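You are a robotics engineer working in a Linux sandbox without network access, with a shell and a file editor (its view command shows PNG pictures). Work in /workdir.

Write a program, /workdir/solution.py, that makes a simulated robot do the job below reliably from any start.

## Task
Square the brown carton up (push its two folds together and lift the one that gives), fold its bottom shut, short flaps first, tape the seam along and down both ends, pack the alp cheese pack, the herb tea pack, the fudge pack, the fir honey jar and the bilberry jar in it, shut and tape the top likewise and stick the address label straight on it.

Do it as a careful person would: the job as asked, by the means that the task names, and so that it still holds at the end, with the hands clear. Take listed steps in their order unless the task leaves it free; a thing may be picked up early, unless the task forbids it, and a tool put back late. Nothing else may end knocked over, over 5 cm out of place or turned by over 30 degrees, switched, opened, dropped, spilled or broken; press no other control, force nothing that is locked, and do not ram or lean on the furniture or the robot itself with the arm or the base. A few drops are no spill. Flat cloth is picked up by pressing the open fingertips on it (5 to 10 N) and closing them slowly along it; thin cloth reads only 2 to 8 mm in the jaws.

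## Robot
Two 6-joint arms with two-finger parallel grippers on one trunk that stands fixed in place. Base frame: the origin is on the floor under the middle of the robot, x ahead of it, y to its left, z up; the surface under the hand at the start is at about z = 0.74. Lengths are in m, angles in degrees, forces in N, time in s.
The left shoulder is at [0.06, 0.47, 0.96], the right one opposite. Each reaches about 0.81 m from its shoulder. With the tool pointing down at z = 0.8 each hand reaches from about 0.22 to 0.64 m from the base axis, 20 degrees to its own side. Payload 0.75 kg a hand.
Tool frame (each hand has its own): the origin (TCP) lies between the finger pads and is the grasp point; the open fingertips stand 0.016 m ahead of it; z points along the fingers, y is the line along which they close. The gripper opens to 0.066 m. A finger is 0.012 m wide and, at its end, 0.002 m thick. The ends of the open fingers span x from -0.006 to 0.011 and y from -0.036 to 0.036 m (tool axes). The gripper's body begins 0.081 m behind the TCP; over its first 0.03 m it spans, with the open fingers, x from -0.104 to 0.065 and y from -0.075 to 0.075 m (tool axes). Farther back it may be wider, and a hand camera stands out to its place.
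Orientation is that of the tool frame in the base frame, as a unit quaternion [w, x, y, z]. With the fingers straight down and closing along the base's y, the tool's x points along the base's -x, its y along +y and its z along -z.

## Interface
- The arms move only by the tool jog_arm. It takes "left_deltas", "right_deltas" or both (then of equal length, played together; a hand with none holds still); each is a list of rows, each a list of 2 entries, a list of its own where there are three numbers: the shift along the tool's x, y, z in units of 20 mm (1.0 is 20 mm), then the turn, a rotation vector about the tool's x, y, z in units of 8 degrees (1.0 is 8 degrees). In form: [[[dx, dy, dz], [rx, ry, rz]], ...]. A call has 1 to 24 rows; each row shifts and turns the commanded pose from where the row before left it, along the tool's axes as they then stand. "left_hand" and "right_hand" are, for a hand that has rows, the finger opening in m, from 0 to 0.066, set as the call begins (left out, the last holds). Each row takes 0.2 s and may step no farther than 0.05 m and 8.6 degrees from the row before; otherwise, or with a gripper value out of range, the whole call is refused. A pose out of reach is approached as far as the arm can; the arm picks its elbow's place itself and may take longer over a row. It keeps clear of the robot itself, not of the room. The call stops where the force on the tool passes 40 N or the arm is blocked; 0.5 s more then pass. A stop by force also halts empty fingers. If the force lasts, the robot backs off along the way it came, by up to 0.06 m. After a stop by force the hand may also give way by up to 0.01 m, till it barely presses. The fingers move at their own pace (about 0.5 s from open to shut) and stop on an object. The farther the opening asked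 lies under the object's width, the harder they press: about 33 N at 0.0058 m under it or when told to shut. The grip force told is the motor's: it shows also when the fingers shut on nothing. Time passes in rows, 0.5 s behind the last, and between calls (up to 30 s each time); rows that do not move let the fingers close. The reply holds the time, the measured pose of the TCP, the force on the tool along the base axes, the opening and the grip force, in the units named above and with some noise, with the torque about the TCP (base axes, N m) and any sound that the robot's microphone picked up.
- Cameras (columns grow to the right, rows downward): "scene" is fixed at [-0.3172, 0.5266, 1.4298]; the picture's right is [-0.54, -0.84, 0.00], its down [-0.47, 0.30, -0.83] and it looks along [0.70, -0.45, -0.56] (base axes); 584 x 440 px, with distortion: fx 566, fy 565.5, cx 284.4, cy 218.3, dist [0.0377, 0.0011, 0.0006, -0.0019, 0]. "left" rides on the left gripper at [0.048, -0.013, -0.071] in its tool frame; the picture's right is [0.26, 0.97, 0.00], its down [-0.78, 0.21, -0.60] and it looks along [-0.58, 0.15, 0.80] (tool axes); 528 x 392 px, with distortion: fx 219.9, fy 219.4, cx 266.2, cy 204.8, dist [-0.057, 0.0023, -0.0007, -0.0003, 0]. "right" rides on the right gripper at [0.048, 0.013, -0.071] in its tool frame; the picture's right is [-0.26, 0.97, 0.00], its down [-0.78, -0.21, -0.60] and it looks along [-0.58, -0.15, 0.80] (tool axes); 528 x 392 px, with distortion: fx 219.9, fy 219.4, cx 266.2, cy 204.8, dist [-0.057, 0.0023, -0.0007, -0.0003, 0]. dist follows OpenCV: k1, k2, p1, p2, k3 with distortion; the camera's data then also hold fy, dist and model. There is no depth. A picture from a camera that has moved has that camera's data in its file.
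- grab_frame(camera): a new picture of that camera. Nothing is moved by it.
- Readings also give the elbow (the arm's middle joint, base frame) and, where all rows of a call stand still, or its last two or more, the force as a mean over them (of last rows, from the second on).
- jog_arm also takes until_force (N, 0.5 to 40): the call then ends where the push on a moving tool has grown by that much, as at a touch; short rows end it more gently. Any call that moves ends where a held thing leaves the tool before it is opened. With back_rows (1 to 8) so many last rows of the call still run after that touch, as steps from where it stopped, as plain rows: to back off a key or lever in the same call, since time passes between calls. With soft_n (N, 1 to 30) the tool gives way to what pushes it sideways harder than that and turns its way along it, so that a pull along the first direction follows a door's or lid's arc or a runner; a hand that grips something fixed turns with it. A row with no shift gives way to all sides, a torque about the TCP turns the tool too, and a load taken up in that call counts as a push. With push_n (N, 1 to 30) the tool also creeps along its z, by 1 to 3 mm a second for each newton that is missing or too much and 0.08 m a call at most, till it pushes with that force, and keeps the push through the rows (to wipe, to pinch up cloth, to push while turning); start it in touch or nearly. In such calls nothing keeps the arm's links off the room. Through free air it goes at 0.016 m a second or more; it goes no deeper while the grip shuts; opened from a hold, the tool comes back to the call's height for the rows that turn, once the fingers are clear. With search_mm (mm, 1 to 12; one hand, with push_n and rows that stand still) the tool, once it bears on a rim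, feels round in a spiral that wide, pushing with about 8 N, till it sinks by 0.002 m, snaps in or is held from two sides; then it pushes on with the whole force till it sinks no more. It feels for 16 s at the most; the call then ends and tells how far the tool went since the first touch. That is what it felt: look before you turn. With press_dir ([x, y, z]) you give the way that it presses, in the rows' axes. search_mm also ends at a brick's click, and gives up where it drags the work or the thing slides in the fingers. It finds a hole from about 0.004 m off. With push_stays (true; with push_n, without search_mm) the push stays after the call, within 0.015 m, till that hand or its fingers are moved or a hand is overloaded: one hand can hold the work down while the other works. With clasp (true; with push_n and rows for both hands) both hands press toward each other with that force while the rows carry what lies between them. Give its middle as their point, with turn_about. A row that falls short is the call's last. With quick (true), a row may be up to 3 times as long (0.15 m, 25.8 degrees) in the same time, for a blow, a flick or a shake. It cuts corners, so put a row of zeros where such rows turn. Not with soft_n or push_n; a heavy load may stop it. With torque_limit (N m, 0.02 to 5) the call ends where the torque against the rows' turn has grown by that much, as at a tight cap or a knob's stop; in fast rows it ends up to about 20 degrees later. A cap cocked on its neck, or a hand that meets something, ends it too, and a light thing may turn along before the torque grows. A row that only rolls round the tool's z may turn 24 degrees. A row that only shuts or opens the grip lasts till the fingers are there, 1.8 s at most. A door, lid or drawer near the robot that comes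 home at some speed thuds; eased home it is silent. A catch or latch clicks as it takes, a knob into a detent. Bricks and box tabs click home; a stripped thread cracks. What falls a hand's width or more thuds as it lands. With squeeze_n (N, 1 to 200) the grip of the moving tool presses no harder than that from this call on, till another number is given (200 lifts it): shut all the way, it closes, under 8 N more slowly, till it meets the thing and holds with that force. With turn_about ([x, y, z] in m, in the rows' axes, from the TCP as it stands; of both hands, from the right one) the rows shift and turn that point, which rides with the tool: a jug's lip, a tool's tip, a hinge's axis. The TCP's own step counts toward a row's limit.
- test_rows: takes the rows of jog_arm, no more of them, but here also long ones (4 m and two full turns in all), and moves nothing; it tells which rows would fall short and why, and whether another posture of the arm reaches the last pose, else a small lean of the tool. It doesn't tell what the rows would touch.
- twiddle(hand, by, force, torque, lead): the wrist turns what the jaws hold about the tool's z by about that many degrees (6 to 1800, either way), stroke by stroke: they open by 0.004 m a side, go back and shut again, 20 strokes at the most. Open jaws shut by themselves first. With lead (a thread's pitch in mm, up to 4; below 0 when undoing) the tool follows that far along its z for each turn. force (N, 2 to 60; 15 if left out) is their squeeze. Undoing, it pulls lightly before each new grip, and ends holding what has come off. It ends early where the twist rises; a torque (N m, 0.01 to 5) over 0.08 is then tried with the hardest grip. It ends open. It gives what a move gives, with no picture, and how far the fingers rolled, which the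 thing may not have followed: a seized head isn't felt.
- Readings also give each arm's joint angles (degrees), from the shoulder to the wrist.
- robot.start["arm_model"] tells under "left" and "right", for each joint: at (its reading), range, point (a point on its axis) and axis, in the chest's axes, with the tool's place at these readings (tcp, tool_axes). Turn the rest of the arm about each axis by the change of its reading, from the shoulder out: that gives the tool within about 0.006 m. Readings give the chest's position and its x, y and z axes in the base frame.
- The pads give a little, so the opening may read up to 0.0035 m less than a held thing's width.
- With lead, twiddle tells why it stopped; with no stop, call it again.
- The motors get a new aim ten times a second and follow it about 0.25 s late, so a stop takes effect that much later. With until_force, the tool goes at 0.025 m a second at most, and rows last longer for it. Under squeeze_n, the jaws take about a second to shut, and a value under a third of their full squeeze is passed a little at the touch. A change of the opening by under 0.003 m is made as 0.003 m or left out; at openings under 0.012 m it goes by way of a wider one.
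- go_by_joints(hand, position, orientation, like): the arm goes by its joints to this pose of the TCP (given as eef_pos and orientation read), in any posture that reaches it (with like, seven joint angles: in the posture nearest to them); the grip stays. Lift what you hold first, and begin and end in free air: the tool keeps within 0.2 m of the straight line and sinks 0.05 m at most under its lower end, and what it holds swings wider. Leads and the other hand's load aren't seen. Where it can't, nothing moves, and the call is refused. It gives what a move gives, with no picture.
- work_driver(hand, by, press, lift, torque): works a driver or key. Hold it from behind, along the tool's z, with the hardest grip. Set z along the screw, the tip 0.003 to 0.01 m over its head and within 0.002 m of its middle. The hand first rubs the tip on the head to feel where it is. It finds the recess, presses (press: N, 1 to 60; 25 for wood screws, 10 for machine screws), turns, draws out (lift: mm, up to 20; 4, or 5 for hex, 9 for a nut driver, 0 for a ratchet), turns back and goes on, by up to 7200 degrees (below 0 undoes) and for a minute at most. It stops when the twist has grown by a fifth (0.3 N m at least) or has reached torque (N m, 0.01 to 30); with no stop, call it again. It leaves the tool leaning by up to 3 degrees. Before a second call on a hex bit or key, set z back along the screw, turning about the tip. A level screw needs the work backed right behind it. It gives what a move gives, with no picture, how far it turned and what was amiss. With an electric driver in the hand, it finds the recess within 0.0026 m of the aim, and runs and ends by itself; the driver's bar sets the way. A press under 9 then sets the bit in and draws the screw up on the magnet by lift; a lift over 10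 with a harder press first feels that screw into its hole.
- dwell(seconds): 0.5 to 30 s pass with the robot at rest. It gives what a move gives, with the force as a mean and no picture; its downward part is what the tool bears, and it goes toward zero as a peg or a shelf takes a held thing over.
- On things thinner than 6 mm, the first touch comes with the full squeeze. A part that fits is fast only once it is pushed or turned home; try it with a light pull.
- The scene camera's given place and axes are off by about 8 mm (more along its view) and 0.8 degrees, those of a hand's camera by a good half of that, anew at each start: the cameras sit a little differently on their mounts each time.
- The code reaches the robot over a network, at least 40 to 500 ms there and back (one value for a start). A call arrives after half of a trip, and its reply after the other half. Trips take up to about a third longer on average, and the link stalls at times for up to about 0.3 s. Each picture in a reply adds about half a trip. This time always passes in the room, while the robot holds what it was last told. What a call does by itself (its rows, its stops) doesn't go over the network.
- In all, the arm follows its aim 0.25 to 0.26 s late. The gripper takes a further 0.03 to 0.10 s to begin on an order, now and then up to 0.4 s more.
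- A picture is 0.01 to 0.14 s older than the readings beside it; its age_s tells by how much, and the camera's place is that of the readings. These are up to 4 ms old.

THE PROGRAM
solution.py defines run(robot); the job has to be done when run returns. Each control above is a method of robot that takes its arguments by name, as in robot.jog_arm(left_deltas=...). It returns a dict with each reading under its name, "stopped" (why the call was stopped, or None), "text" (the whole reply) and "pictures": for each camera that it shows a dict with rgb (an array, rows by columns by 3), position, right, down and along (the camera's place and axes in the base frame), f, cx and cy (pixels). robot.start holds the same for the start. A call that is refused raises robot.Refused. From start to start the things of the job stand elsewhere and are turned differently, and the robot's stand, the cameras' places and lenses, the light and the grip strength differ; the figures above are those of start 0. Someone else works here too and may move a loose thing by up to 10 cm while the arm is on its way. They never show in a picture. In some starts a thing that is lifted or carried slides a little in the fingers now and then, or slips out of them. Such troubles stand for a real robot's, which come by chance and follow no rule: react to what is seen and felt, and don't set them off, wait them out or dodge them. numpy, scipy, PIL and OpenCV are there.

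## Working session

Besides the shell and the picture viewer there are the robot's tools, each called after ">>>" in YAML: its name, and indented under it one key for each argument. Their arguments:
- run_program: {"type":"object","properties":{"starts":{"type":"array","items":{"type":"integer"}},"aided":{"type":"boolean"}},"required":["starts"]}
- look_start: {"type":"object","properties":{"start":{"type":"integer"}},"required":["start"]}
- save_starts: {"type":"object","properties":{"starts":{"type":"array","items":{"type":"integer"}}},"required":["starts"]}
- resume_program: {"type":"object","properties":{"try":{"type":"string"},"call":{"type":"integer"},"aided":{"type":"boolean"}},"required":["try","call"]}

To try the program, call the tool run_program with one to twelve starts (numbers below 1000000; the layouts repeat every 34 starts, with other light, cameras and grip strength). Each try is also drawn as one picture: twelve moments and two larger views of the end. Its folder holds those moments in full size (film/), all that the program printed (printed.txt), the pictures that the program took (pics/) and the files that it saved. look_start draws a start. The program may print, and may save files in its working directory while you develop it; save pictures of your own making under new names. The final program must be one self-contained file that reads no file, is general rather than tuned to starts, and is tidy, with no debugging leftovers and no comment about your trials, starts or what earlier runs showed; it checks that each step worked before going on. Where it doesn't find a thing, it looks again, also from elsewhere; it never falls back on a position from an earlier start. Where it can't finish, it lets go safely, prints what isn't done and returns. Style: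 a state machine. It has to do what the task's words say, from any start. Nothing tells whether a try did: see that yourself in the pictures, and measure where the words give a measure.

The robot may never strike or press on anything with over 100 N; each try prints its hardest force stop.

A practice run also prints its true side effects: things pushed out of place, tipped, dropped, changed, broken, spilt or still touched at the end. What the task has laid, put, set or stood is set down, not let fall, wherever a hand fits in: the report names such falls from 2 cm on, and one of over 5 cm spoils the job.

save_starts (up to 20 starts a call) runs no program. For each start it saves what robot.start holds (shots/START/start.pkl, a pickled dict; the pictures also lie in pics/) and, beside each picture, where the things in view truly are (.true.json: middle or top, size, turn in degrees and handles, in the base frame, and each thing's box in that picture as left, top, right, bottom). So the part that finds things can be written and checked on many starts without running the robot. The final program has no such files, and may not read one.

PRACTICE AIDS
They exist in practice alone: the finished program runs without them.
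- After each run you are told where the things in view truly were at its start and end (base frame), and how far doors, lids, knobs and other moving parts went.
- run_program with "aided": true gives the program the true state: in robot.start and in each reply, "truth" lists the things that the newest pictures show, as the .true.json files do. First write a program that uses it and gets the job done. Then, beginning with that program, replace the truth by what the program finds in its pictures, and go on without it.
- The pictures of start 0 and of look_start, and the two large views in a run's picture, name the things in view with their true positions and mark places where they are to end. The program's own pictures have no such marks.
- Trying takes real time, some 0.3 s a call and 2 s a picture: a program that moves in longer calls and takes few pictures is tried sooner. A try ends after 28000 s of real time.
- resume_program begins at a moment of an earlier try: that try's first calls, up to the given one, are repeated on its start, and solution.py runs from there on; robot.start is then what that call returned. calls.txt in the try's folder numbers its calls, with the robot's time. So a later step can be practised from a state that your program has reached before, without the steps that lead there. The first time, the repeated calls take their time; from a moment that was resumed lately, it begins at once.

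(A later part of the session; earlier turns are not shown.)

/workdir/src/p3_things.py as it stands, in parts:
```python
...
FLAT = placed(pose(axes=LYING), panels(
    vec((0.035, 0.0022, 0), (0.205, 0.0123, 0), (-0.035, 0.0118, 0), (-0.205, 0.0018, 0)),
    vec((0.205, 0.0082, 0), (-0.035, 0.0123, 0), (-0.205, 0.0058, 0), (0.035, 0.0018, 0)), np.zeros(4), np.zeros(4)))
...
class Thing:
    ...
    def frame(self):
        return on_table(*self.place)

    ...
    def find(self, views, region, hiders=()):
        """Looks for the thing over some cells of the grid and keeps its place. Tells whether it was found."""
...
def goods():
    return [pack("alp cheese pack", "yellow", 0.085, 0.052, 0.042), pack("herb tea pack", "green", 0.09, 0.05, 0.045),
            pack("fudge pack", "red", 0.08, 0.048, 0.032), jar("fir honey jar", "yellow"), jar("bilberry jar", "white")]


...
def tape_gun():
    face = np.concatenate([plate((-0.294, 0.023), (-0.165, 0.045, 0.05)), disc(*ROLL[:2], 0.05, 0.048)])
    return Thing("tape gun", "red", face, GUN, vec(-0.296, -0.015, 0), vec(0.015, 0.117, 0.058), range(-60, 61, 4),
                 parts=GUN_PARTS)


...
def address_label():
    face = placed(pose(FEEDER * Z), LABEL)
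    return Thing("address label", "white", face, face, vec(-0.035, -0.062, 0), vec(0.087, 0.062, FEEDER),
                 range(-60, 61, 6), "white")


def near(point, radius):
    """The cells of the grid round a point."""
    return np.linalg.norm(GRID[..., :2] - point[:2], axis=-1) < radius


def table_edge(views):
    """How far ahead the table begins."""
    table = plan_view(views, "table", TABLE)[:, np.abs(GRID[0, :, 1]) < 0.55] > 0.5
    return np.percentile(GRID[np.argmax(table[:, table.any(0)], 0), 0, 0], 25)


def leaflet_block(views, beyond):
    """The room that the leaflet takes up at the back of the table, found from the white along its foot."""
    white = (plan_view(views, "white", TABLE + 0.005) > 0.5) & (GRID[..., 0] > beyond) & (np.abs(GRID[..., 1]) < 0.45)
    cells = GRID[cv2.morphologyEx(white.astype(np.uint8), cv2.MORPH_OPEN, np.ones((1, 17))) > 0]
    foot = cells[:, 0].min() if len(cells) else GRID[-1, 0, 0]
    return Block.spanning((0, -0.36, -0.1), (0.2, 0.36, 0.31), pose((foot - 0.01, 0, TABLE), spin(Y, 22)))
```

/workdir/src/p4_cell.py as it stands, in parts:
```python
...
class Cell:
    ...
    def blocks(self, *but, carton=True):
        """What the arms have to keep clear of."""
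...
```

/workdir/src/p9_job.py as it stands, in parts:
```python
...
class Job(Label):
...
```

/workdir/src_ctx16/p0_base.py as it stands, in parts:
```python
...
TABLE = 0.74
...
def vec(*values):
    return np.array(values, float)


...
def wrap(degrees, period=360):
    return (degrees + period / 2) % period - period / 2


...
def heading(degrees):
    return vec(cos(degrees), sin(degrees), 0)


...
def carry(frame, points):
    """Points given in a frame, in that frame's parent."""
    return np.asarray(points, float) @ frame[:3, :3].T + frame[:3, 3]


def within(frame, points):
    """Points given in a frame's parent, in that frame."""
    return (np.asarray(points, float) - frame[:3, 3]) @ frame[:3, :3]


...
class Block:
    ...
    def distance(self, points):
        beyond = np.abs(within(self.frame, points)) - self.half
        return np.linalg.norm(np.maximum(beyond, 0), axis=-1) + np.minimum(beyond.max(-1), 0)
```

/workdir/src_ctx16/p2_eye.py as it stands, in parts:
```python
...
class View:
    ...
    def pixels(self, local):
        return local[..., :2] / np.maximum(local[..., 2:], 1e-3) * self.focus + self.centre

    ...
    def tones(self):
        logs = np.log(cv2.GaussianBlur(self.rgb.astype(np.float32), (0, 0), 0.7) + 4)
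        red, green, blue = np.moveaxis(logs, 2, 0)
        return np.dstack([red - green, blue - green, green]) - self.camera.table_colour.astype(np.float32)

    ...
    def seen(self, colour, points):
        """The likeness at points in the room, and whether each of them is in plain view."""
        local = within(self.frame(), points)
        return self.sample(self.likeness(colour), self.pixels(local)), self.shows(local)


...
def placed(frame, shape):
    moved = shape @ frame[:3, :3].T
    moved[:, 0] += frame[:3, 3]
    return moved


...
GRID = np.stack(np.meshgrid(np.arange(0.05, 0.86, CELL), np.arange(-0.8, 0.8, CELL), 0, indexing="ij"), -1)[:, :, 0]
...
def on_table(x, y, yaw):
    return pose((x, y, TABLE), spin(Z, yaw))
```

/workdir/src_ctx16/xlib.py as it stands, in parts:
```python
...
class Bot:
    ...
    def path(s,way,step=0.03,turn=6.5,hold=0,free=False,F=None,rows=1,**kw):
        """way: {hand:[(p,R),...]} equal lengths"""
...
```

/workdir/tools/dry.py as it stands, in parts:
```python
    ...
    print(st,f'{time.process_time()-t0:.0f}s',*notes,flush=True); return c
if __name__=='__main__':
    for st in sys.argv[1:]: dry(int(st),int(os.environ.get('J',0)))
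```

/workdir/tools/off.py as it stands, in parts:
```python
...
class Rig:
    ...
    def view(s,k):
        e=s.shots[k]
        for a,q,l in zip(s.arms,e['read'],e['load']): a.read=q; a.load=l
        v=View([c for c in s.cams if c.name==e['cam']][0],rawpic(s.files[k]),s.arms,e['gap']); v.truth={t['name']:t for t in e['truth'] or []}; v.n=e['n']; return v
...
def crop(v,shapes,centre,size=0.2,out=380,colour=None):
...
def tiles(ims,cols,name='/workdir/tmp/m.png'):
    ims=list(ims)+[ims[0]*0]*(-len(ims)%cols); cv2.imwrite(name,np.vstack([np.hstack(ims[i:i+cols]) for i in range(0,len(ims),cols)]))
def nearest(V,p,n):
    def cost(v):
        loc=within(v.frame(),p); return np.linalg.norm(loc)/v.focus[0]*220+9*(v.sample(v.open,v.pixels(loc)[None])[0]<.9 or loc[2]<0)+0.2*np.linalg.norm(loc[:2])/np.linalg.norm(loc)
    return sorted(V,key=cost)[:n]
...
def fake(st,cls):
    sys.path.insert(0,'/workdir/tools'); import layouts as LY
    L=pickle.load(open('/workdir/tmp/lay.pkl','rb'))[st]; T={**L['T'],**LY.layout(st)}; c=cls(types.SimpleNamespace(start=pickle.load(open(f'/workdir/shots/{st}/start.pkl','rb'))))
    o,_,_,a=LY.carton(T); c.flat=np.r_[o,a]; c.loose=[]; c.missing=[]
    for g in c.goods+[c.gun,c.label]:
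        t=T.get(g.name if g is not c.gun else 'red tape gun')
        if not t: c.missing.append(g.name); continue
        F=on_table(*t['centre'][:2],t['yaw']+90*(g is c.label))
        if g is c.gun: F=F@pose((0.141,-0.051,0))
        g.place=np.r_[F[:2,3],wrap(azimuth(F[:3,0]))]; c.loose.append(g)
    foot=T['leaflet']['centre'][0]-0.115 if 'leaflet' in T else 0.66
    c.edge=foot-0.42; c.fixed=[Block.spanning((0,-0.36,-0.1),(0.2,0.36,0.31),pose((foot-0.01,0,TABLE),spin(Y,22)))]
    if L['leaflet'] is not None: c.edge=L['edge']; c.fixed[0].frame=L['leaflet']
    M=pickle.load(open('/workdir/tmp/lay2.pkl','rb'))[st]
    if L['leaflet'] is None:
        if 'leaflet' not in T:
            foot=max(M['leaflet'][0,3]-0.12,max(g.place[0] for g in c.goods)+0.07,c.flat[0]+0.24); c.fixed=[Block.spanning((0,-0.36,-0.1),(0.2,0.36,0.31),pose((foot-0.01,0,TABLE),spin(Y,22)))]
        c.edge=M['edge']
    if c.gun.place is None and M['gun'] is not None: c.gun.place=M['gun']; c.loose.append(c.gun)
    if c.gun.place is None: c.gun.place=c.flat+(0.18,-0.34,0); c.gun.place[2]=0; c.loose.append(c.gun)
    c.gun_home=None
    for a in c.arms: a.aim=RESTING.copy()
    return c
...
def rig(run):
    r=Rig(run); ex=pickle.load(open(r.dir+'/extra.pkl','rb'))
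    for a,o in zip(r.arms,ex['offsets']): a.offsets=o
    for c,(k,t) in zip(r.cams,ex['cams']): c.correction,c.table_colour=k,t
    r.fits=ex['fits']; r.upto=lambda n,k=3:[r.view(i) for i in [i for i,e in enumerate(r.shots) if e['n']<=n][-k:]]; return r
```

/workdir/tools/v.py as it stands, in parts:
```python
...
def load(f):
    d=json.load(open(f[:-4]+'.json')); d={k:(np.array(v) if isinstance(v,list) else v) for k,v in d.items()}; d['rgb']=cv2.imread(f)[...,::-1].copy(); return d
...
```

```bash
cd /workdir; sed -n '235,341p' src/p2_eye.py; sed -n '60,100p' tools/off.py | grep -n -A14 "^def rig" | cut -c1-260
```

```text
    lines = pixels[:, None] + steps[:, None] * normals[:, None]
    like, clear = view.sample(view.likeness(colour), lines), view.sample(view.open, lines) > 0.9
    rgb = np.stack([view.sample(view.rgb[..., k].astype(np.float32), lines) for k in range(3)], -1) + 10
    slope = np.linalg.norm(rgb[:, 2:] - rgb[:, :-2], axis=2) / np.linalg.norm(rgb[:, 1:-1], axis=2)
    inner, outer = (like[:, :-6] + like[:, 1:-5]) / 2, (like[:, 5:-1] + like[:, 6:]) / 2
    strength = np.minimum(slope[:, 2:-2] / 0.15, 1)
    trust = np.maximum(outline[:, None] * (inner - outer) * np.sqrt(strength), creases * 0.6 * strength * inner * outer)
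    trust *= clear[:, :-6] & clear[:, 6:] & (slope[:, 2:-2] >= np.maximum(slope[:, 1:-3], slope[:, 3:-1]))
    best = np.argmax(trust * (1 - 0.5 * (steps[3:-3] / span) ** 2) * (1 + slope[:, 2:-2]), 1)
    rows = np.arange(len(index))
    before, peak, after = (slope[rows, best + k] for k in (1, 2, 3))
    offsets = steps[best + 3] + np.clip(0.5 * (after - before) / (2 * peak - before - after + 1e-6), -0.5, 0.5)
    return index, normals, offsets, np.where(trust[rows, best] > 0.25, trust[rows, best], 0), outline


@dataclass
class Fit:
    values: np.ndarray
    spread: np.ndarray      # the standard deviation of each value
    support: float          # the share of the outline in view that lies on an edge
    marks: int              # how many marks of the outline are in view


SLACK = vec(0.002, 0.002, 0.002, 0.35, 0.35, 0.35)


def fit(views, model, colour, start, spread, reach=0.03, spacing=0.008, hiders=(), creases=False, place=None):
    """Finds the values for which the shape model(values) best matches the edges in some views.

    start and spread are what is known beforehand, and reach is how far off the shape may be at first.
    place(view, values) gives the cameras' poses where those are sought too. Each view may also slip a little.
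    """
    values, spread = vec(*start), vec(*spread)
    slips = np.zeros((len(views), 6))
    marks = faces, places, _ = rim_marks(model(values), spacing)
    for span in np.r_[np.geomspace(reach, 0.003, 3 + int(reach / 0.008)), 0.003]:
        trials = values + np.vstack([np.zeros(len(values)), np.diag(spread * 0.01)])
        shapes = np.array([model(trial) for trial in trials])
        stiffness, pull = np.eye(len(values)), (start - values) / spread
        found, outline_marks, updates = 0, 0, []
        for view, slip in zip(views, slips):
            frames = np.array([place(view, trial) for trial in trials] if place else [view.frame()]) @ nudge(slip)
            index, normals, offsets, trust, outline = find_edges(view, frames[0], shapes[0], marks, colour, span,
                                                                 hiders, creases and span < 0.012)
            points = np.einsum("nk,tnkj->tnj", places[index], shapes[:, faces[index]])
            local = (points - frames[:, None, :3, 3]) @ frames[:, :3, :3]
            local = np.concatenate([local, [within(nudge(step), local[0]) for step in np.diag(SLACK * 0.01)]])
            pixels = view.pixels(local)
            slopes = ((pixels[1:] - pixels[0]) * normals).sum(2) / 0.01
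            tolerance = np.maximum(0.4 * span * view.focus[0] / local[0, :, 2], 0.8)
            weights = trust / (1 + (offsets / tolerance) ** 2) ** 2 / (2 * tolerance ** 2)
            normal, right = (slopes * weights) @ slopes.T, (slopes * weights) @ offsets
            own = np.linalg.inv(normal[-6:, -6:] + np.eye(6))
            coupling, own_pull = normal[:-6, -6:], right[-6:] - slip / SLACK
            stiffness += normal[:-6, :-6] - coupling @ own @ coupling.T
            pull += right[:-6] - coupling @ own @ own_pull
            updates.append((own, coupling, own_pull))
            found += (outline & (trust > 0) & (np.abs(offsets) < 2)).sum()
            outline_marks += outline.sum()
        step = np.linalg.solve(stiffness, pull)
        values = values + step * spread
        slips += [own @ (own_pull - step @ coupling) * SLACK for own, coupling, own_pull in updates]
    return Fit(values, np.sqrt(np.diag(np.linalg.inv(stiffness))) * spread, found / (outline_marks + 10), outline_marks)


CELL = 0.005
GRID = np.stack(np.meshgrid(np.arange(0.05, 0.86, CELL), np.arange(-0.8, 0.8, CELL), 0, indexing="ij"), -1)[:, :, 0]
EVERYWHERE = np.ones(GRID.shape[:2], bool)


def plan_view(views, colour, height, region=EVERYWHERE):
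    """The likeness to a colour over cells of a level grid, as all views that see each cell agree on it."""
    points = GRID[region] + height * Z
    total, count = 0, 0
    for view in views:
        like, clear = view.seen(colour, points)
        weight = clear * unit(points - view.frame()[:3, 3])[:, 2] ** 4
        total, count = total + weight * like, count + weight
    plan = np.zeros(region.shape, np.float32)
    plan[region] = total / (count + 0.02)
    return plan


def spot(views, colour, outline, shape, yaws, border, region=EVERYWHERE):
    """Where a shape's footprint best covers a colour with none of it around: x, y, yaw and a score up to 1."""
    corners = shape[:, None, 0] + vec((0, 0), (1, 0), (1, 1), (0, 1)) @ shape[:, 1:]
    size = int((np.linalg.norm(corners[..., :2], axis=-1).max() + border) / CELL) + 1
    cells = cv2.dilate(np.uint8(region), np.ones((2 * size + 1,) * 2)) > 0
    tinted, solid = (plan_view(views, name, TABLE + shape[:, 0, 2].max(), cells) for name in (colour, outline))
    like = np.minimum(cv2.dilate(tinted, np.ones((5, 5))), solid)
    best = np.zeros(4)
    for yaw in yaws:
        inside = np.zeros((2 * size + 1,) * 2, np.uint8)
        for face in (corners @ spin(Z, yaw).T)[..., 1::-1] / CELL + size:
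            cv2.fillConvexPoly(inside, np.round(face).astype(np.int32), 1)
        around = cv2.dilate(inside, np.ones((3, 3)), iterations=int(border / CELL)) - inside
        kernel = (inside / inside.sum() - around / around.sum()).astype(np.float32)
        score = cv2.filter2D(like, -1, kernel, borderType=cv2.BORDER_CONSTANT) * region
        cell = np.unravel_index(score.argmax(), score.shape)
        if score[cell] > best[3]:
            best = vec(*GRID[cell][:2], yaw, score[cell])
    return best


def on_table(x, y, yaw):
    return pose((x, y, TABLE), spin(Z, yaw))

23:def rig(run):
24-    r=Rig(run); ex=pickle.load(open(r.dir+'/extra.pkl','rb'))
25-    for a,o in zip(r.arms,ex['offsets']): a.offsets=o
26-    for c,(k,t) in zip(r.cams,ex['cams']): c.correction,c.table_colour=k,t
27-    r.fits=ex['fits']; r.upto=lambda n,k=3:[r.view(i) for i in [i for i,e in enumerate(r.shots) if e['n']<=n][-k:]]; return r
```

```bash
cd /workdir; grep -n "bilberry" runs/073_start5/printed.txt | cut -c1-200 | head -20; cat > tmp/f1.py <<'EOF'
exec(open('/workdir/tools/off.py').read())
ims=[]
r=rig('073_start5'); V=[r.view(k) for k,e in enumerate(r.shots) if e['n']<=37]
t=r.truth['herb tea pack']; T0=[e['truth'] for e in r.shots if e['n']<=37]; t=[x for T in T0 for x in T or [] if x['name']=='herb tea pack'][0]
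p=vec(*t['centre']); print(p)
for v in nearest(V,p,4): ims+= [crop(v,[],p,0.12,240)]
for v in nearest(V,p,4): ims+= [crop(v,[],p,0.12,240,'green')]
for v in nearest(V,p,6):
    u=v.pixels(within(v.frame(),p+0.022*Z)).astype(int); print(v.camera.name,np.median(v.tones()[u[1]-5:u[1]+6,u[0]-5:u[0]+6].reshape(-1,3),0))
V=[r.view(k) for k,e in enumerate(r.shots) if 652<e['n']<=671]; print([(v.camera.name,v.n) for v in V])
p=vec(0.218,0.499,0.764)
W=[v for v in V if v.camera.name=='left'][:4]
for v in W: ims+= [crop(v,[],p,0.16,240)]
for v in W: ims+= [crop(v,[],p,0.16,240,'white')]
tiles(ims,4)
EOF
python3 tmp/f1.py
```

```text
190:[655 1159s] thing bilberry jar False ([0.218, 0.499, 0.764], -15.0)
191:[661 1167s] thing bilberry jar False ([0.218, 0.499, 0.764], -15.0)
192:[667 1178s] thing bilberry jar False ([0.218, 0.499, 0.764], -15.0)
193:While trying to take up the goods: the bilberry jar was not found.
196:[674 1190s] thing bilberry jar False ([0.218, 0.499, 0.764], -15.0)
197:[680 1198s] thing bilberry jar False ([0.218, 0.499, 0.764], -15.0)
198:[686 1208s] thing bilberry jar False ([0.218, 0.499, 0.764], -15.0)
199:While trying to take up the goods: the bilberry jar was not found.
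202:[693 1220s] thing bilberry jar False ([0.218, 0.499, 0.764], -15.0)
203:[699 1228s] thing bilberry jar False ([0.218, 0.499, 0.764], -15.0)
204:[705 1239s] thing bilberry jar False ([0.218, 0.499, 0.764], -15.0)
205:While trying to take up the goods: the bilberry jar was not found.
208:[712 1251s] thing bilberry jar False ([0.218, 0.499, 0.764], -15.0)
209:[718 1259s] thing bilberry jar False ([0.218, 0.499, 0.764], -15.0)
210:[724 1270s] thing bilberry jar False ([0.218, 0.499, 0.764], -15.0)
211:While trying to take up the goods: the bilberry jar was not found.
[0.541 0.388 0.762]
left [-0.008 -0.095  0.304]
left [-0.017 -0.095  0.492]
left [ 0.011 -0.093  0.321]
scene [-0.012 -0.08   0.334]
right [ 0.013 -0.051  0.426]
right [-0.012 -0.063  0.403]
[('left', 654), ('scene', 655), ('left', 657), ('scene', 658), ('left', 660), ('scene', 661), ('left', 663), ('scene', 664), ('left', 666), ('scene', 667)]
```

View /workdir/tmp/m.png

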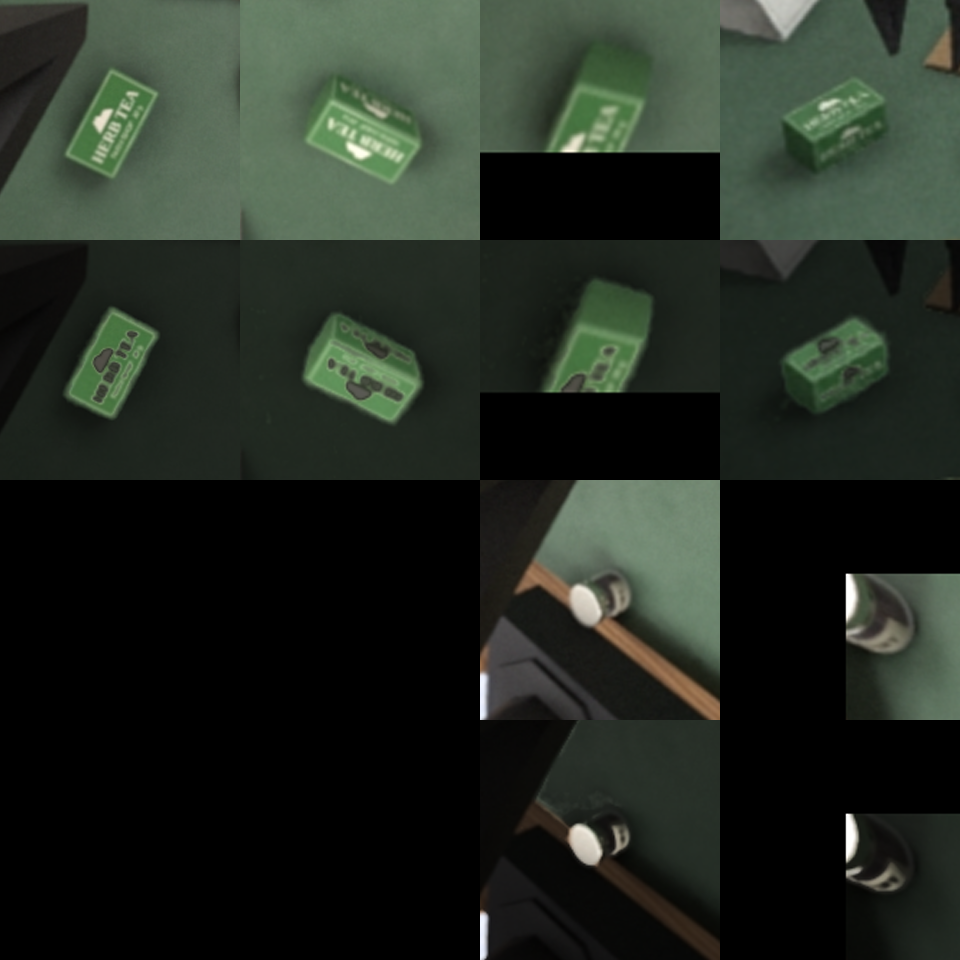

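```bash
cd /workdir; cat > tmp/f2.py <<'EOF'
exec(open('/workdir/tools/off.py').read())
def say(*a): pass
def bench(run,upto=37,verbose=True):
    r=rig(run); ks=[k for k,e in enumerate(r.shots) if upto-37<e['n']<=upto]; views=[r.view(k) for k in ks]
    T={}
    for k in ks:
        for t in r.shots[k]['truth'] or []: T.setdefault(t['name'],t)
    st=int(run.split('start')[1])%34
    c=Job(types.SimpleNamespace(start=pickle.load(open(f'/workdir/shots/{st}/start.pkl','rb'))))
    *guess,score=spot(views,'card','card',FLAT,range(-50,51,5),0.03)
    c.flat=fit(views,lambda v:placed(on_table(*v),FLAT),'card',guess,(0.02,0.02,5),0.025).values
    c.edge=table_edge(views); return c,views,T
if __name__=='__main__':
  for run in sys.argv[1:]:
    c,views,T=bench(run); leaflet=leaflet_block(views,c.flat[0]+0.1); print(run,'edge',c.edge)
    _fit=fit
    def fit2(*a,**k):
        res=_fit(*a,**k); print('    fit',a[2],vec(*a[3]),res.values,round(res.support,2),res.marks); return res
    _spot=spot
    def spot2(*a,**k):
        res=_spot(*a,**k); print('    spot',a[1],a[2],res); return res
    fit,spot=fit2,spot2
    for thing in c.goods[::-1]:
        free = (GRID[..., 0] > c.edge) & (leaflet.distance(GRID + TABLE * Z) > 0.01)
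        for block in c.blocks()[len(c.fixed):]: free &= block.distance(GRID + (TABLE + 0.005) * Z) > 0.012
        side = np.sign(GRID[..., 1] - c.flat[1]) == 1
        print(thing.name,T[thing.name]['centre']); ok=thing.find(views,free&side); print('  ->',ok,thing.place)
        if ok: c.loose.append(thing)
    fit,spot=_fit,_spot
EOF
python3 tmp/f2.py 073_start5 073_start9; ls runs | grep -c "^044"; ls runs/044_start3
```

```text
073_start5 edge 0.2087499999999999
bilberry jar [0.218, 0.499, 0.764]
    spot white anything [0.215 0.505 0.    0.532]
    fit anything [0.215 0.505 0.   ] [0.223 0.5   0.   ] 0.33 1002
    spot white anything [0.545 0.395 0.    0.404]
    fit anything [0.545 0.395 0.   ] [ 0.546  0.393 -0.   ] 0.41 1236
    spot white anything [0.84  0.72  0.    0.233]
    fit anything [0.84 0.72 0.  ] [ 0.828  0.735 -0.   ] 0.08 498
    spot white white [0.22  0.5   0.    0.696]
    fit anything [0.22 0.5  0.  ] [0.223 0.5   0.   ] 0.34 1002
    spot white white [0.645 0.2   0.    0.184]
    fit anything [0.645 0.2   0.   ] [0.645 0.202 0.   ] 0.07 1510
    spot white white [0.84  0.71  0.    0.182]
    fit anything [0.84 0.71 0.  ] [ 0.83   0.727 -0.   ] 0.08 500
  -> True [ 0.546  0.393 -0.   ]
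fir honey jar [0.348, 0.546, 0.764]
    spot yellow anything [0.355 0.545 0.    0.786]
    fit anything [0.355 0.545 0.   ] [ 0.353  0.547 -0.   ] 0.62 891
  -> True [ 0.353  0.547 -0.   ]
fudge pack [0.36, 0.332, 0.756]
    spot red anything [ 0.365  0.335 10.     0.616]
    fit anything [ 0.365  0.335 10.   ] [ 0.365  0.334 12.609] 0.67 1750
  -> True [ 0.365  0.334 12.609]
herb tea pack [0.541, 0.388, 0.762]
    spot green anything [ 0.53   0.35  70.     0.304]
    fit anything [ 0.53  0.35 70.  ] [ 0.528  0.35  64.565] 0.35 1528
    spot green anything [  0.21    0.425 -90.      0.241]
    fit anything [  0.21    0.425 -90.   ] [  0.196   0.428 -89.54 ] 0.13 782
    spot green anything [  0.21    0.385 -90.      0.221]
    fit anything [  0.21    0.385 -90.   ] [  0.21    0.391 -82.776] 0.08 952
    spot green green [ 0.525  0.35  60.     0.305]
    fit anything [ 0.525  0.35  60.   ] [ 0.524  0.348 60.032] 0.34 1644
    spot green green [  0.545   0.435 -30.      0.222]
    fit anything [  0.545   0.435 -30.   ] [  0.541   0.425 -24.381] 0.18 1286
    spot green green [  0.505   0.385 -50.      0.165]
    fit anything [  0.505   0.385 -50.   ] [  0.516   0.39  -60.129] 0.2 1452
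  -> True [ 0.528  0.35  64.565]
alp cheese pack [0.296, 0.422, 0.761]
    spot yellow anything [ 0.305  0.425 80.     0.537]
    fit anything [ 0.305  0.425 80.   ] [ 0.301  0.423 88.173] 0.6 1208
  -> True [ 0.301  0.423 88.173]
073_start9 edge 0.22499999999999992
bilberry jar [0.274, 0.344, 0.764]
    spot white anything [0.285 0.34  0.    0.584]
    fit anything [0.285 0.34  0.   ] [0.285 0.339 0.   ] 0.68 1560
  -> True [0.285 0.339 0.   ]
fir honey jar [0.381, 0.362, 0.764]
    spot yellow anything [0.39  0.36  0.    0.643]
    fit anything [0.39 0.36 0.  ] [ 0.391  0.355 -0.   ] 0.76 1626
  -> True [ 0.391  0.355 -0.   ]
fudge pack [0.558, 0.196, 0.756]
    spot red anything [  0.565   0.19  -40.      0.656]
    fit anything [  0.565   0.19  -40.   ] [  0.569   0.188 -34.054] 0.91 1720
  -> True [  0.569   0.188 -34.054]
herb tea pack [0.403, 0.2, 0.762]
    spot green anything [  0.42    0.2   -70.      0.269]
    fit anything [  0.42   0.2  -70.  ] [  0.417   0.195 -78.848] 0.48 3040
    spot green anything [0.405 0.155 0.    0.233]
    fit anything [0.405 0.155 0.   ] [ 0.399  0.159 -3.059] 0.09 2992
    spot green anything [  0.4     0.235 -10.      0.196]
    fit anything [  0.4     0.235 -10.   ] [ 0.394  0.233 -4.481] 0.09 2898
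    spot green green [ 0.405  0.225 10.     0.245]
    fit anything [ 0.405  0.225 10.   ] [ 0.399  0.218 10.471] 0.08 3018
    spot green green [ 0.405  0.16  10.     0.24 ]
    fit anything [ 0.405  0.16  10.   ] [0.399 0.166 5.937] 0.19 3006
    spot green green [  0.44    0.205 -80.      0.187]
    fit anything [  0.44    0.205 -80.   ] [  0.439   0.2   -81.681] 0.13 2844
  -> True [  0.417   0.195 -78.848]
alp cheese pack [0.494, 0.385, 0.761]
    spot yellow anything [ 0.505  0.38  30.     0.711]
    fit anything [ 0.505  0.38  30.   ] [ 0.505  0.379 28.555] 0.82 1364
  -> True [ 0.505  0.379 28.555]
8ls: cannot access 'runs/044_start3': No such file or directory
```

```bash
cd /workdir; python3 - <<'EOF'
import glob,pickle,os
out={}
for d in sorted(glob.glob('runs/*_start*')):
    if not (os.path.exists(d+'/shots.pkl')): continue
    try: S=pickle.load(open(d+'/shots.pkl','rb'))
    except Exception: continue
    n=sum(e['n']<=40 for e in S); pics=len(glob.glob(d+'/pics/*.png'))
    if n>=23 and pics>=len(S): out.setdefault(int(d.split('start')[1]),[]).append(d[5:8]+('' if os.path.exists(d+'/extra.pkl') else '*'))
print(out); cal=pickle.load(open('tmp/cal.pkl','rb')); print(cal.keys())
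EOF
du -sh runs; df -h /workdir | tail -1
```

```text
{0: ['044*', '070', '071', '073'], 13: ['044*', '071'], 19: ['044*', '046', '054', '055', '056', '057', '058', '070', '071', '073'], 20: ['044*', '070', '071', '073'], 21: ['044*'], 26: ['044*'], 4: ['044*', '045*', '046', '054', '055', '056', '057', '058'], 8: ['044*', '046', '054', '055', '056', '057', '058', '070', '071', '073'], 7: ['046', '071', '073'], 14: ['070', '071', '073'], 3: ['070', '071'], 16: ['071'], 27: ['071', '073'], 1: ['073'], 2: ['073'], 5: ['073'], 6: ['073'], 9: ['073']}
dict_keys([0, 4, 8, 13, 19, 20, 21, 26])
3.9G	runs
/dev/vda        252G  5.5G   76G   7% /
```

```bash
cd /workdir; cat > tmp/f3.py <<'EOF'
exec(open('/workdir/tmp/f2.py').read().split("if __name__")[0])
out=[]
for run in sys.argv[1:]:
    try: c,views,T=bench(run)
    except Exception as e: print(run,e); continue
    leaflet=leaflet_block(views,c.flat[0]+0.1)
    free = (GRID[..., 0] > c.edge) & (leaflet.distance(GRID + TABLE * Z) > 0.01)
    for block in c.blocks()[len(c.fixed):]: free &= block.distance(GRID + (TABLE + 0.005) * Z) > 0.012
    side = np.sign(GRID[..., 1] - c.flat[1]) == 1
    for thing in c.goods:
        if thing.name not in T: continue
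        tp=vec(*T[thing.name]['centre'][:2])
        for outline in dict.fromkeys((thing.outline,thing.colour)):
            cells=free&side
            for _ in range(3):
                *guess,score=spot(views,thing.colour,outline,thing.face,thing.yaws,0.015,cells)
                if score<0.15: break
                R=[fit(views,lambda v:placed(on_table(*v),thing.shape),thing.outline,guess,(0.015,0.015,15 if len(thing.yaws)>1 else 1e-3),0.012,0.005,creases=cr) for cr in (False,True)]
                pts=carry(on_table(*R[0].values),np.concatenate(vec(*itertools.product([1],(.2,.5,.8),(.2,.5,.8)))@thing.face))
                pts=carry(on_table(*R[0].values),[(x*thing.high[0],y*thing.high[1],thing.high[2]) for x in np.linspace(-.7,.7,7) for y in np.linspace(-.7,.7,7)])
                S=[v.seen(thing.colour,pts) for v in views]; tint=sum((l*k).sum() for l,k in S)/(sum(k.sum() for l,k in S)+1)
                out.append((run,thing.name,outline,score,R[0].support,R[1].support,tint,np.linalg.norm(R[0].values[:2]-tp),np.linalg.norm(R[1].values[:2]-tp)))
                cells=cells&~near(vec(*guess),0.04)
pickle.dump(out,open(f'/workdir/tmp/f3_{sys.argv[1]}.pkl','wb'))
EOF
export OMP_NUM_THREADS=1 OPENBLAS_NUM_THREADS=1; rm -f tmp/f3_*.pkl
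(python3 tmp/f3.py 073_start{0,1,2,5,6,7,8,9,14,19} &  python3 tmp/f3.py 073_start{20,27} 071_start{3,13,16,0,8} 058_start4 070_start{3,14}; wait)
python3 - <<'EOF'
import pickle,glob,numpy as np
O=sum((pickle.load(open(f,'rb')) for f in glob.glob('/workdir/tmp/f3_*.pkl')),[])
for name in dict.fromkeys(o[1] for o in O):
    t=[o for o in O if o[1]==name and o[7]<0.022]; f=[o for o in O if o[1]==name and o[7]>0.03]
    print(name,len(t),len(f))
    for o in sorted(t,key=lambda o:o[3]+o[4])[:4]: print('  T',o[0],o[2][:3],np.round(o[3:],3))
    for o in sorted(f,key=lambda o:-o[3]-o[4])[:4]: print('  F',o[0],o[2][:3],np.round(o[3:],3))
    print('  missing',set(o[0] for o in O)-set(o[0] for o in t))
EOF
```

```text
alp cheese pack 42 70
  T 073_start6 any [0.32  0.122 0.21  0.586 0.021 0.026]
  T 070_start3 any [0.326 0.262 0.471 0.565 0.02  0.021]
  T 071_start3 any [0.328 0.263 0.453 0.57  0.02  0.021]
  T 073_start20 yel [0.322 0.332 0.488 0.772 0.01  0.027]
  F 071_start16 any [0.659 0.426 0.458 0.801 0.194 0.194]
  F 071_start16 yel [0.526 0.426 0.458 0.801 0.194 0.194]
  F 070_start3 any [0.579 0.356 0.45  0.614 0.274 0.275]
  F 071_start3 any [0.58  0.354 0.455 0.611 0.274 0.275]
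  missing set()
herb tea pack 41 70
  T 073_start9 gre [0.245 0.083 0.135 0.451 0.018 0.022]
  T 071_start13 gre [0.242 0.14  0.243 0.372 0.022 0.023]
  T 073_start6 gre [0.267 0.154 0.4   0.461 0.022 0.025]
  T 071_start13 any [0.342 0.404 0.475 0.402 0.003 0.003]
  F 073_start20 any [0.352 0.392 0.575 0.388 0.036 0.039]
  F 071_start16 gre [0.367 0.315 0.473 0.645 0.048 0.048]
  F 073_start20 gre [0.248 0.411 0.614 0.376 0.048 0.046]
  F 073_start8 any [0.37  0.281 0.364 0.655 0.03  0.031]
  missing set()
fudge pack 44 64
  T 070_start14 red [0.249 0.312 0.423 0.557 0.02  0.027]
  T 073_start14 red [0.253 0.309 0.439 0.568 0.02  0.027]
  T 070_start14 any [0.288 0.312 0.423 0.557 0.02  0.027]
  T 073_start14 any [0.291 0.309 0.439 0.568 0.02  0.027]
  F 073_start2 any [0.406 0.291 0.599 0.147 0.344 0.342]
  F 071_start13 any [0.335 0.348 0.474 0.762 0.03  0.038]
  F 071_start13 any [0.336 0.321 0.504 0.523 0.033 0.034]
  F 073_start19 any [0.29  0.356 0.504 0.569 0.034 0.041]
  missing set()
fir honey jar 40 80
  T 073_start8 any [0.521 0.516 0.904 0.699 0.006 0.006]
  T 071_start8 any [0.522 0.527 0.899 0.709 0.006 0.006]
  T 073_start8 yel [0.597 0.523 0.891 0.703 0.005 0.005]
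  T 071_start8 yel [0.598 0.526 0.899 0.714 0.005 0.005]
  F 071_start13 any [0.509 0.395 0.587 0.652 0.155 0.155]
  F 071_start13 yel [0.538 0.316 0.527 0.865 0.173 0.172]
  F 073_start7 any [0.499 0.337 0.591 0.328 0.197 0.198]
  F 073_start7 any [0.497 0.328 0.615 0.451 0.24  0.238]
  missing set()
bilberry jar 40 75
  T 073_start5 any [0.532 0.332 0.88  0.872 0.005 0.005]
  T 073_start5 whi [0.696 0.337 0.881 0.876 0.005 0.005]
  T 073_start27 any [0.562 0.616 0.908 0.79  0.001 0.002]
  T 073_start9 any [0.584 0.681 0.892 0.909 0.012 0.012]
  F 073_start2 any [0.662 0.314 0.326 0.779 0.391 0.39 ]
  F 073_start2 whi [0.655 0.314 0.326 0.779 0.391 0.39 ]
  F 073_start5 any [0.404 0.413 0.562 0.085 0.345 0.345]
  F 073_start20 any [0.424 0.347 0.616 0.275 0.158 0.158]
  missing set()
```

```bash
cd /workdir; python3 - <<'EOF'
import pickle,glob,numpy as np
O=sum((pickle.load(open(f,'rb')) for f in glob.glob('/workdir/tmp/f3_*.pkl')),[])
rules={'sup':lambda o:o[4],'supc':lambda o:o[5],'sc+sup':lambda o:o[3]+o[4],'sc+supc':lambda o:o[3]+o[5],'sc/2+supc':lambda o:o[3]/2+o[5],'supc+tint/2':lambda o:o[6]/2+o[5]}
for rn,rule in rules.items():
    rows=[]
    for run,name in dict.fromkeys(o[:2] for o in O):
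        C=[o for o in O if o[:2]==(run,name)]
        t=max([rule(o) for o in C if o[7]<0.018],default=0); f=max([rule(o) for o in C if o[7]>0.03],default=0)
        rows.append((t-f,t,f,run,name))
    rows.sort(); print(rn,'min true',np.round(sorted(r[1] for r in rows)[:4],2),'max false',np.round(sorted(r[2] for r in rows)[-4:],2))
    for r in rows[:3]: print('   ',np.round(r[:3],2),*r[3:])
EOF
```

```text
sup min true [0.34 0.4  0.48 0.51] max false [0.43 0.43 0.44 0.47]
    [-0.08  0.34  0.41] 073_start5 bilberry jar
    [0.12 0.51 0.39] 073_start2 fir honey jar
    [0.14 0.58 0.44] 073_start27 alp cheese pack
supc min true [0.47 0.49 0.78 0.78] max false [0.69 0.7  0.71 0.71]
    [0.09 0.8  0.71] 073_start19 fir honey jar
    [0.14 0.86 0.71] 073_start14 fir honey jar
    [0.16 0.86 0.7 ] 070_start14 fir honey jar
sc+sup min true [0.75 0.75 0.91 1.03] max false [0.93 0.94 0.98 1.08]
    [0.11 0.91 0.8 ] 058_start4 alp cheese pack
    [0.19 1.07 0.88] 073_start27 alp cheese pack
    [0.22 1.03 0.82] 073_start5 bilberry jar
sc+supc min true [0.76 0.82 1.1  1.23] max false [1.13 1.15 1.17 1.21]
    [0.22 1.26 1.03] 071_start3 alp cheese pack
    [0.23 1.26 1.03] 070_start3 alp cheese pack
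    [0.3  0.76 0.46] 073_start9 herb tea pack
sc/2+supc min true [0.63 0.65 0.94 1.02] max false [0.88 0.93 0.94 0.96]
    [0.24 1.2  0.96] 073_start19 fir honey jar
    [0.27 1.21 0.94] 073_start14 fir honey jar
    [0.27 1.2  0.93] 070_start14 fir honey jar
supc+tint/2 min true [0.68 0.72 0.96 0.96] max false [0.98 1.   1.01 1.03]
    [0.06 1.09 1.03] 073_start19 fir honey jar
    [0.07 1.07 1.  ] 073_start20 fir honey jar
    [0.12 1.13 1.01] 071_start13 fir honey jar
```

```bash
cd /workdir; cat > tmp/f4.py <<'EOF'
exec(open('/workdir/tmp/f2.py').read().split("if __name__")[0])
ims=[]
for run in '073_start9','071_start13':
    c,views,T=bench(run); p=vec(*T['herb tea pack']['centre'])
    for v in nearest(views,p,4): ims+=[crop(v,[],p,0.1,200)]
    for v in nearest(views,p,4): ims+=[crop(v,[],p,0.1,200,'anything')]
    for v in nearest(views,p,4): ims+=[crop(v,[],p,0.1,200,'green')]
tiles(ims,6)
EOF
python3 tmp/f4.py
```

```text
(no output)
```

View /workdir/tmp/m.png

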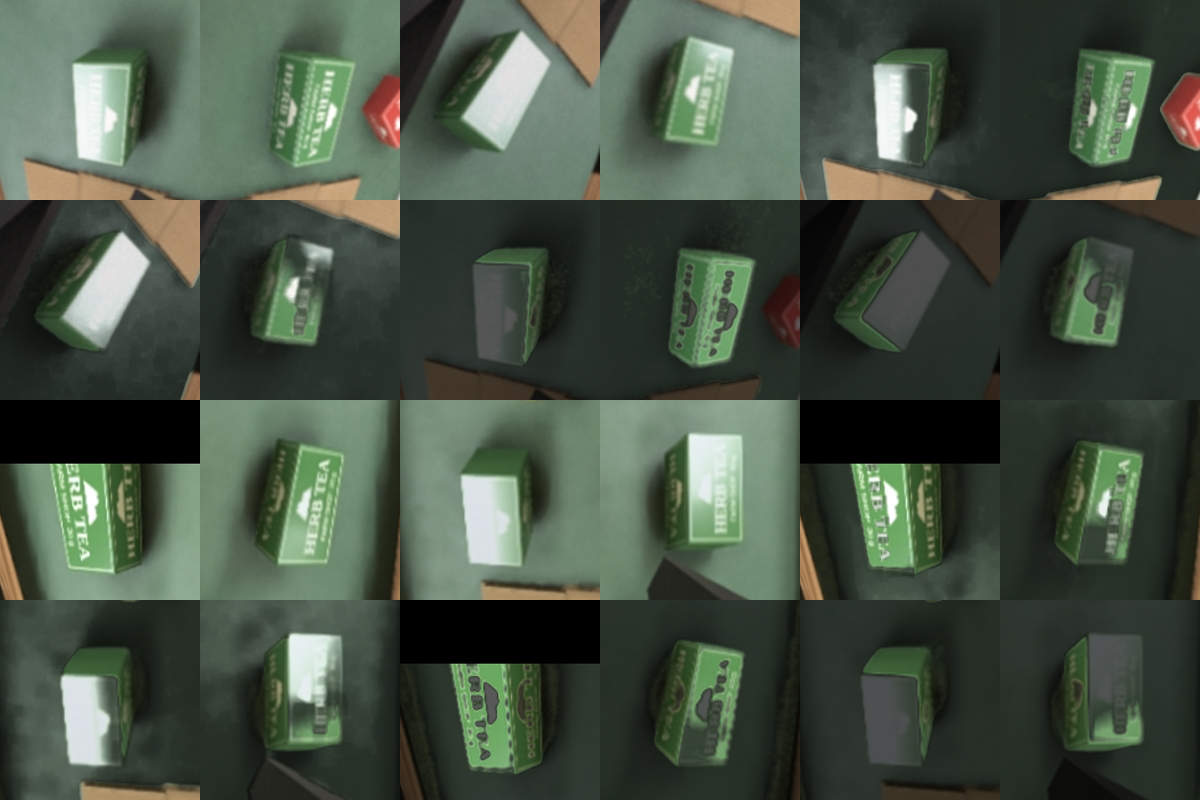

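```bash
cd /workdir; cat > tmp/f5.py <<'EOF'
exec(open('/workdir/tools/off.py').read())
import re
out=[]; rng=np.random.default_rng(0)
for run in sys.argv[1:]:
    r=rig(run); things={t.name:t for t in goods()+[tape_gun(),address_label()]}
    for l in open(r.dir+'/printed.txt'):
        m=re.match(r'\[(\d+) \d+s\] thing (.*?) \[(.*?)\] \(\[(.*?)\], (.*)\)',l)
        if not m or int(m[1])<38: continue
        n=int(m[1]); th=things[m[2]]; est=vec(*m[3].split()); 
        views=r.upto(n,2)[:1]
        if views[0].camera.name=='scene': continue
        hid=[]
        for t in r.shots[[i for i,e in enumerate(r.shots) if e['n']<=n][-2]]['truth'] or []:
            if t['name'] in things and t['name']!=th.name and 'pack' in t['name']+'x' and t['centre'][2]<0.77: hid.append(placed(on_table(*t['centre'][:2],t['yaw']),things[t['name']].shape))
        hid=np.concatenate(hid) if hid else ()
        for shift in 0,0.06,0.09:
            region=near(est+shift*heading(rng.uniform(0,360)),0.02); C=[]
            for outline in dict.fromkeys((th.outline,th.colour)):
                *guess,score=spot(views,th.colour,outline,th.face,th.yaws,0.015,region)
                if score<0.15: continue
                R=[fit(views,lambda v:placed(on_table(*v),th.shape),th.outline,guess,(0.015,0.015,15 if len(th.yaws)>1 else 1e-3),0.012,0.005,hid,creases=cr) for cr in (False,True)]
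                C.append((score,R[0].support,R[1].support,np.linalg.norm(R[0].values[:2]-est[:2]),np.linalg.norm(R[1].values[:2]-est[:2]),wrap(R[1].values[2]-est[2],180)))
            out.append((run,n,th.name,shift,C))
pickle.dump(out,open(f'/workdir/tmp/f5_{sys.argv[1]}.pkl','wb'))
EOF
export OMP_NUM_THREADS=1 OPENBLAS_NUM_THREADS=1; rm -f tmp/f5_*.pkl
(python3 tmp/f5.py 073_start{0,1,2,5,6,7,8,9} &  python3 tmp/f5.py 073_start{14,19,20,27} 071_start{3,13,16,0,8}; wait)
python3 - <<'EOF'
import pickle,glob,numpy as np
O=sum((pickle.load(open(f,'rb')) for f in glob.glob('/workdir/tmp/f5_*.pkl')),[])
for name in dict.fromkeys(o[2] for o in O):
    best=lambda C:max(C,key=lambda c:c[0]/2+c[2]) if C else (0,)*6
    t=[(o[0],o[1],best(o[4])) for o in O if o[2]==name and o[3]==0]; f=[(o[0],o[1],best(o[4])) for o in O if o[2]==name and o[3]>0]
    S=lambda x:x[2][0]/2+x[2][2]
    print(name,len(t),'true S',np.round(sorted(map(S,t))[:5],2),'d mm',np.round(sorted(x[2][4]*1000 for x in t)[-4:],1),'false S',np.round(sorted(S(x) for x in f if x[2][4]>0.01)[-5:],2),'old false',np.round(sorted(x[2][1] for x in f if x[2][3]>0.01)[-4:],2))
EOF
```

```text
tape gun 46 true S [0.91 0.98 1.16 1.17 1.19] d mm [1.3 1.7 2.1 3.6] false S [0.72 0.73 0.79 0.85 0.88] old false [0.37 0.38 0.39 0.53]
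alp cheese pack 7 true S [1.34 1.35 1.36 1.36 1.37] d mm [0.5 0.7 1.2 1.2] false S [0.48 0.53] old false [0.09 0.3 ]
herb tea pack 11 true S [0.83 1.01 1.21 1.21 1.24] d mm [1.4 1.5 1.6 8.7] false S [0.35 0.36 0.37 0.39 0.59] old false [0.19 0.2  0.22 0.24]
fudge pack 17 true S [1.04 1.17 1.17 1.18 1.2 ] d mm [2.1 2.2 3.1 3.9] false S [0.36 0.42 0.43 0.44 0.52] old false [0.18 0.18 0.21 0.22]
fir honey jar 9 true S [1.13 1.28 1.3  1.3  1.3 ] d mm [0.6 0.6 0.6 0.6] false S [] old false []
bilberry jar 6 true S [1.18 1.22 1.27 1.28 1.28] d mm [0.3 0.4 0.4 0.6] false S [] old false []
address label 4 true S [1.21 1.26 1.26 1.31] d mm [0.1 0.3 0.4 0.5] false S [0.2  0.25 0.31 0.75] old false [0.03 0.03 0.11 0.4 ]Traceback (most recent call last):
  File "/workdir/tmp/f5.py", line 9, in <module>
    n=int(m[1]); th=things[m[2]]; est=vec(*m[3].split());
                                      ~~~^^^^^^^^^^^^^^^
  File "<string>", line 34, in vec
ValueError: could not convert string to float: '-6.471]'
```

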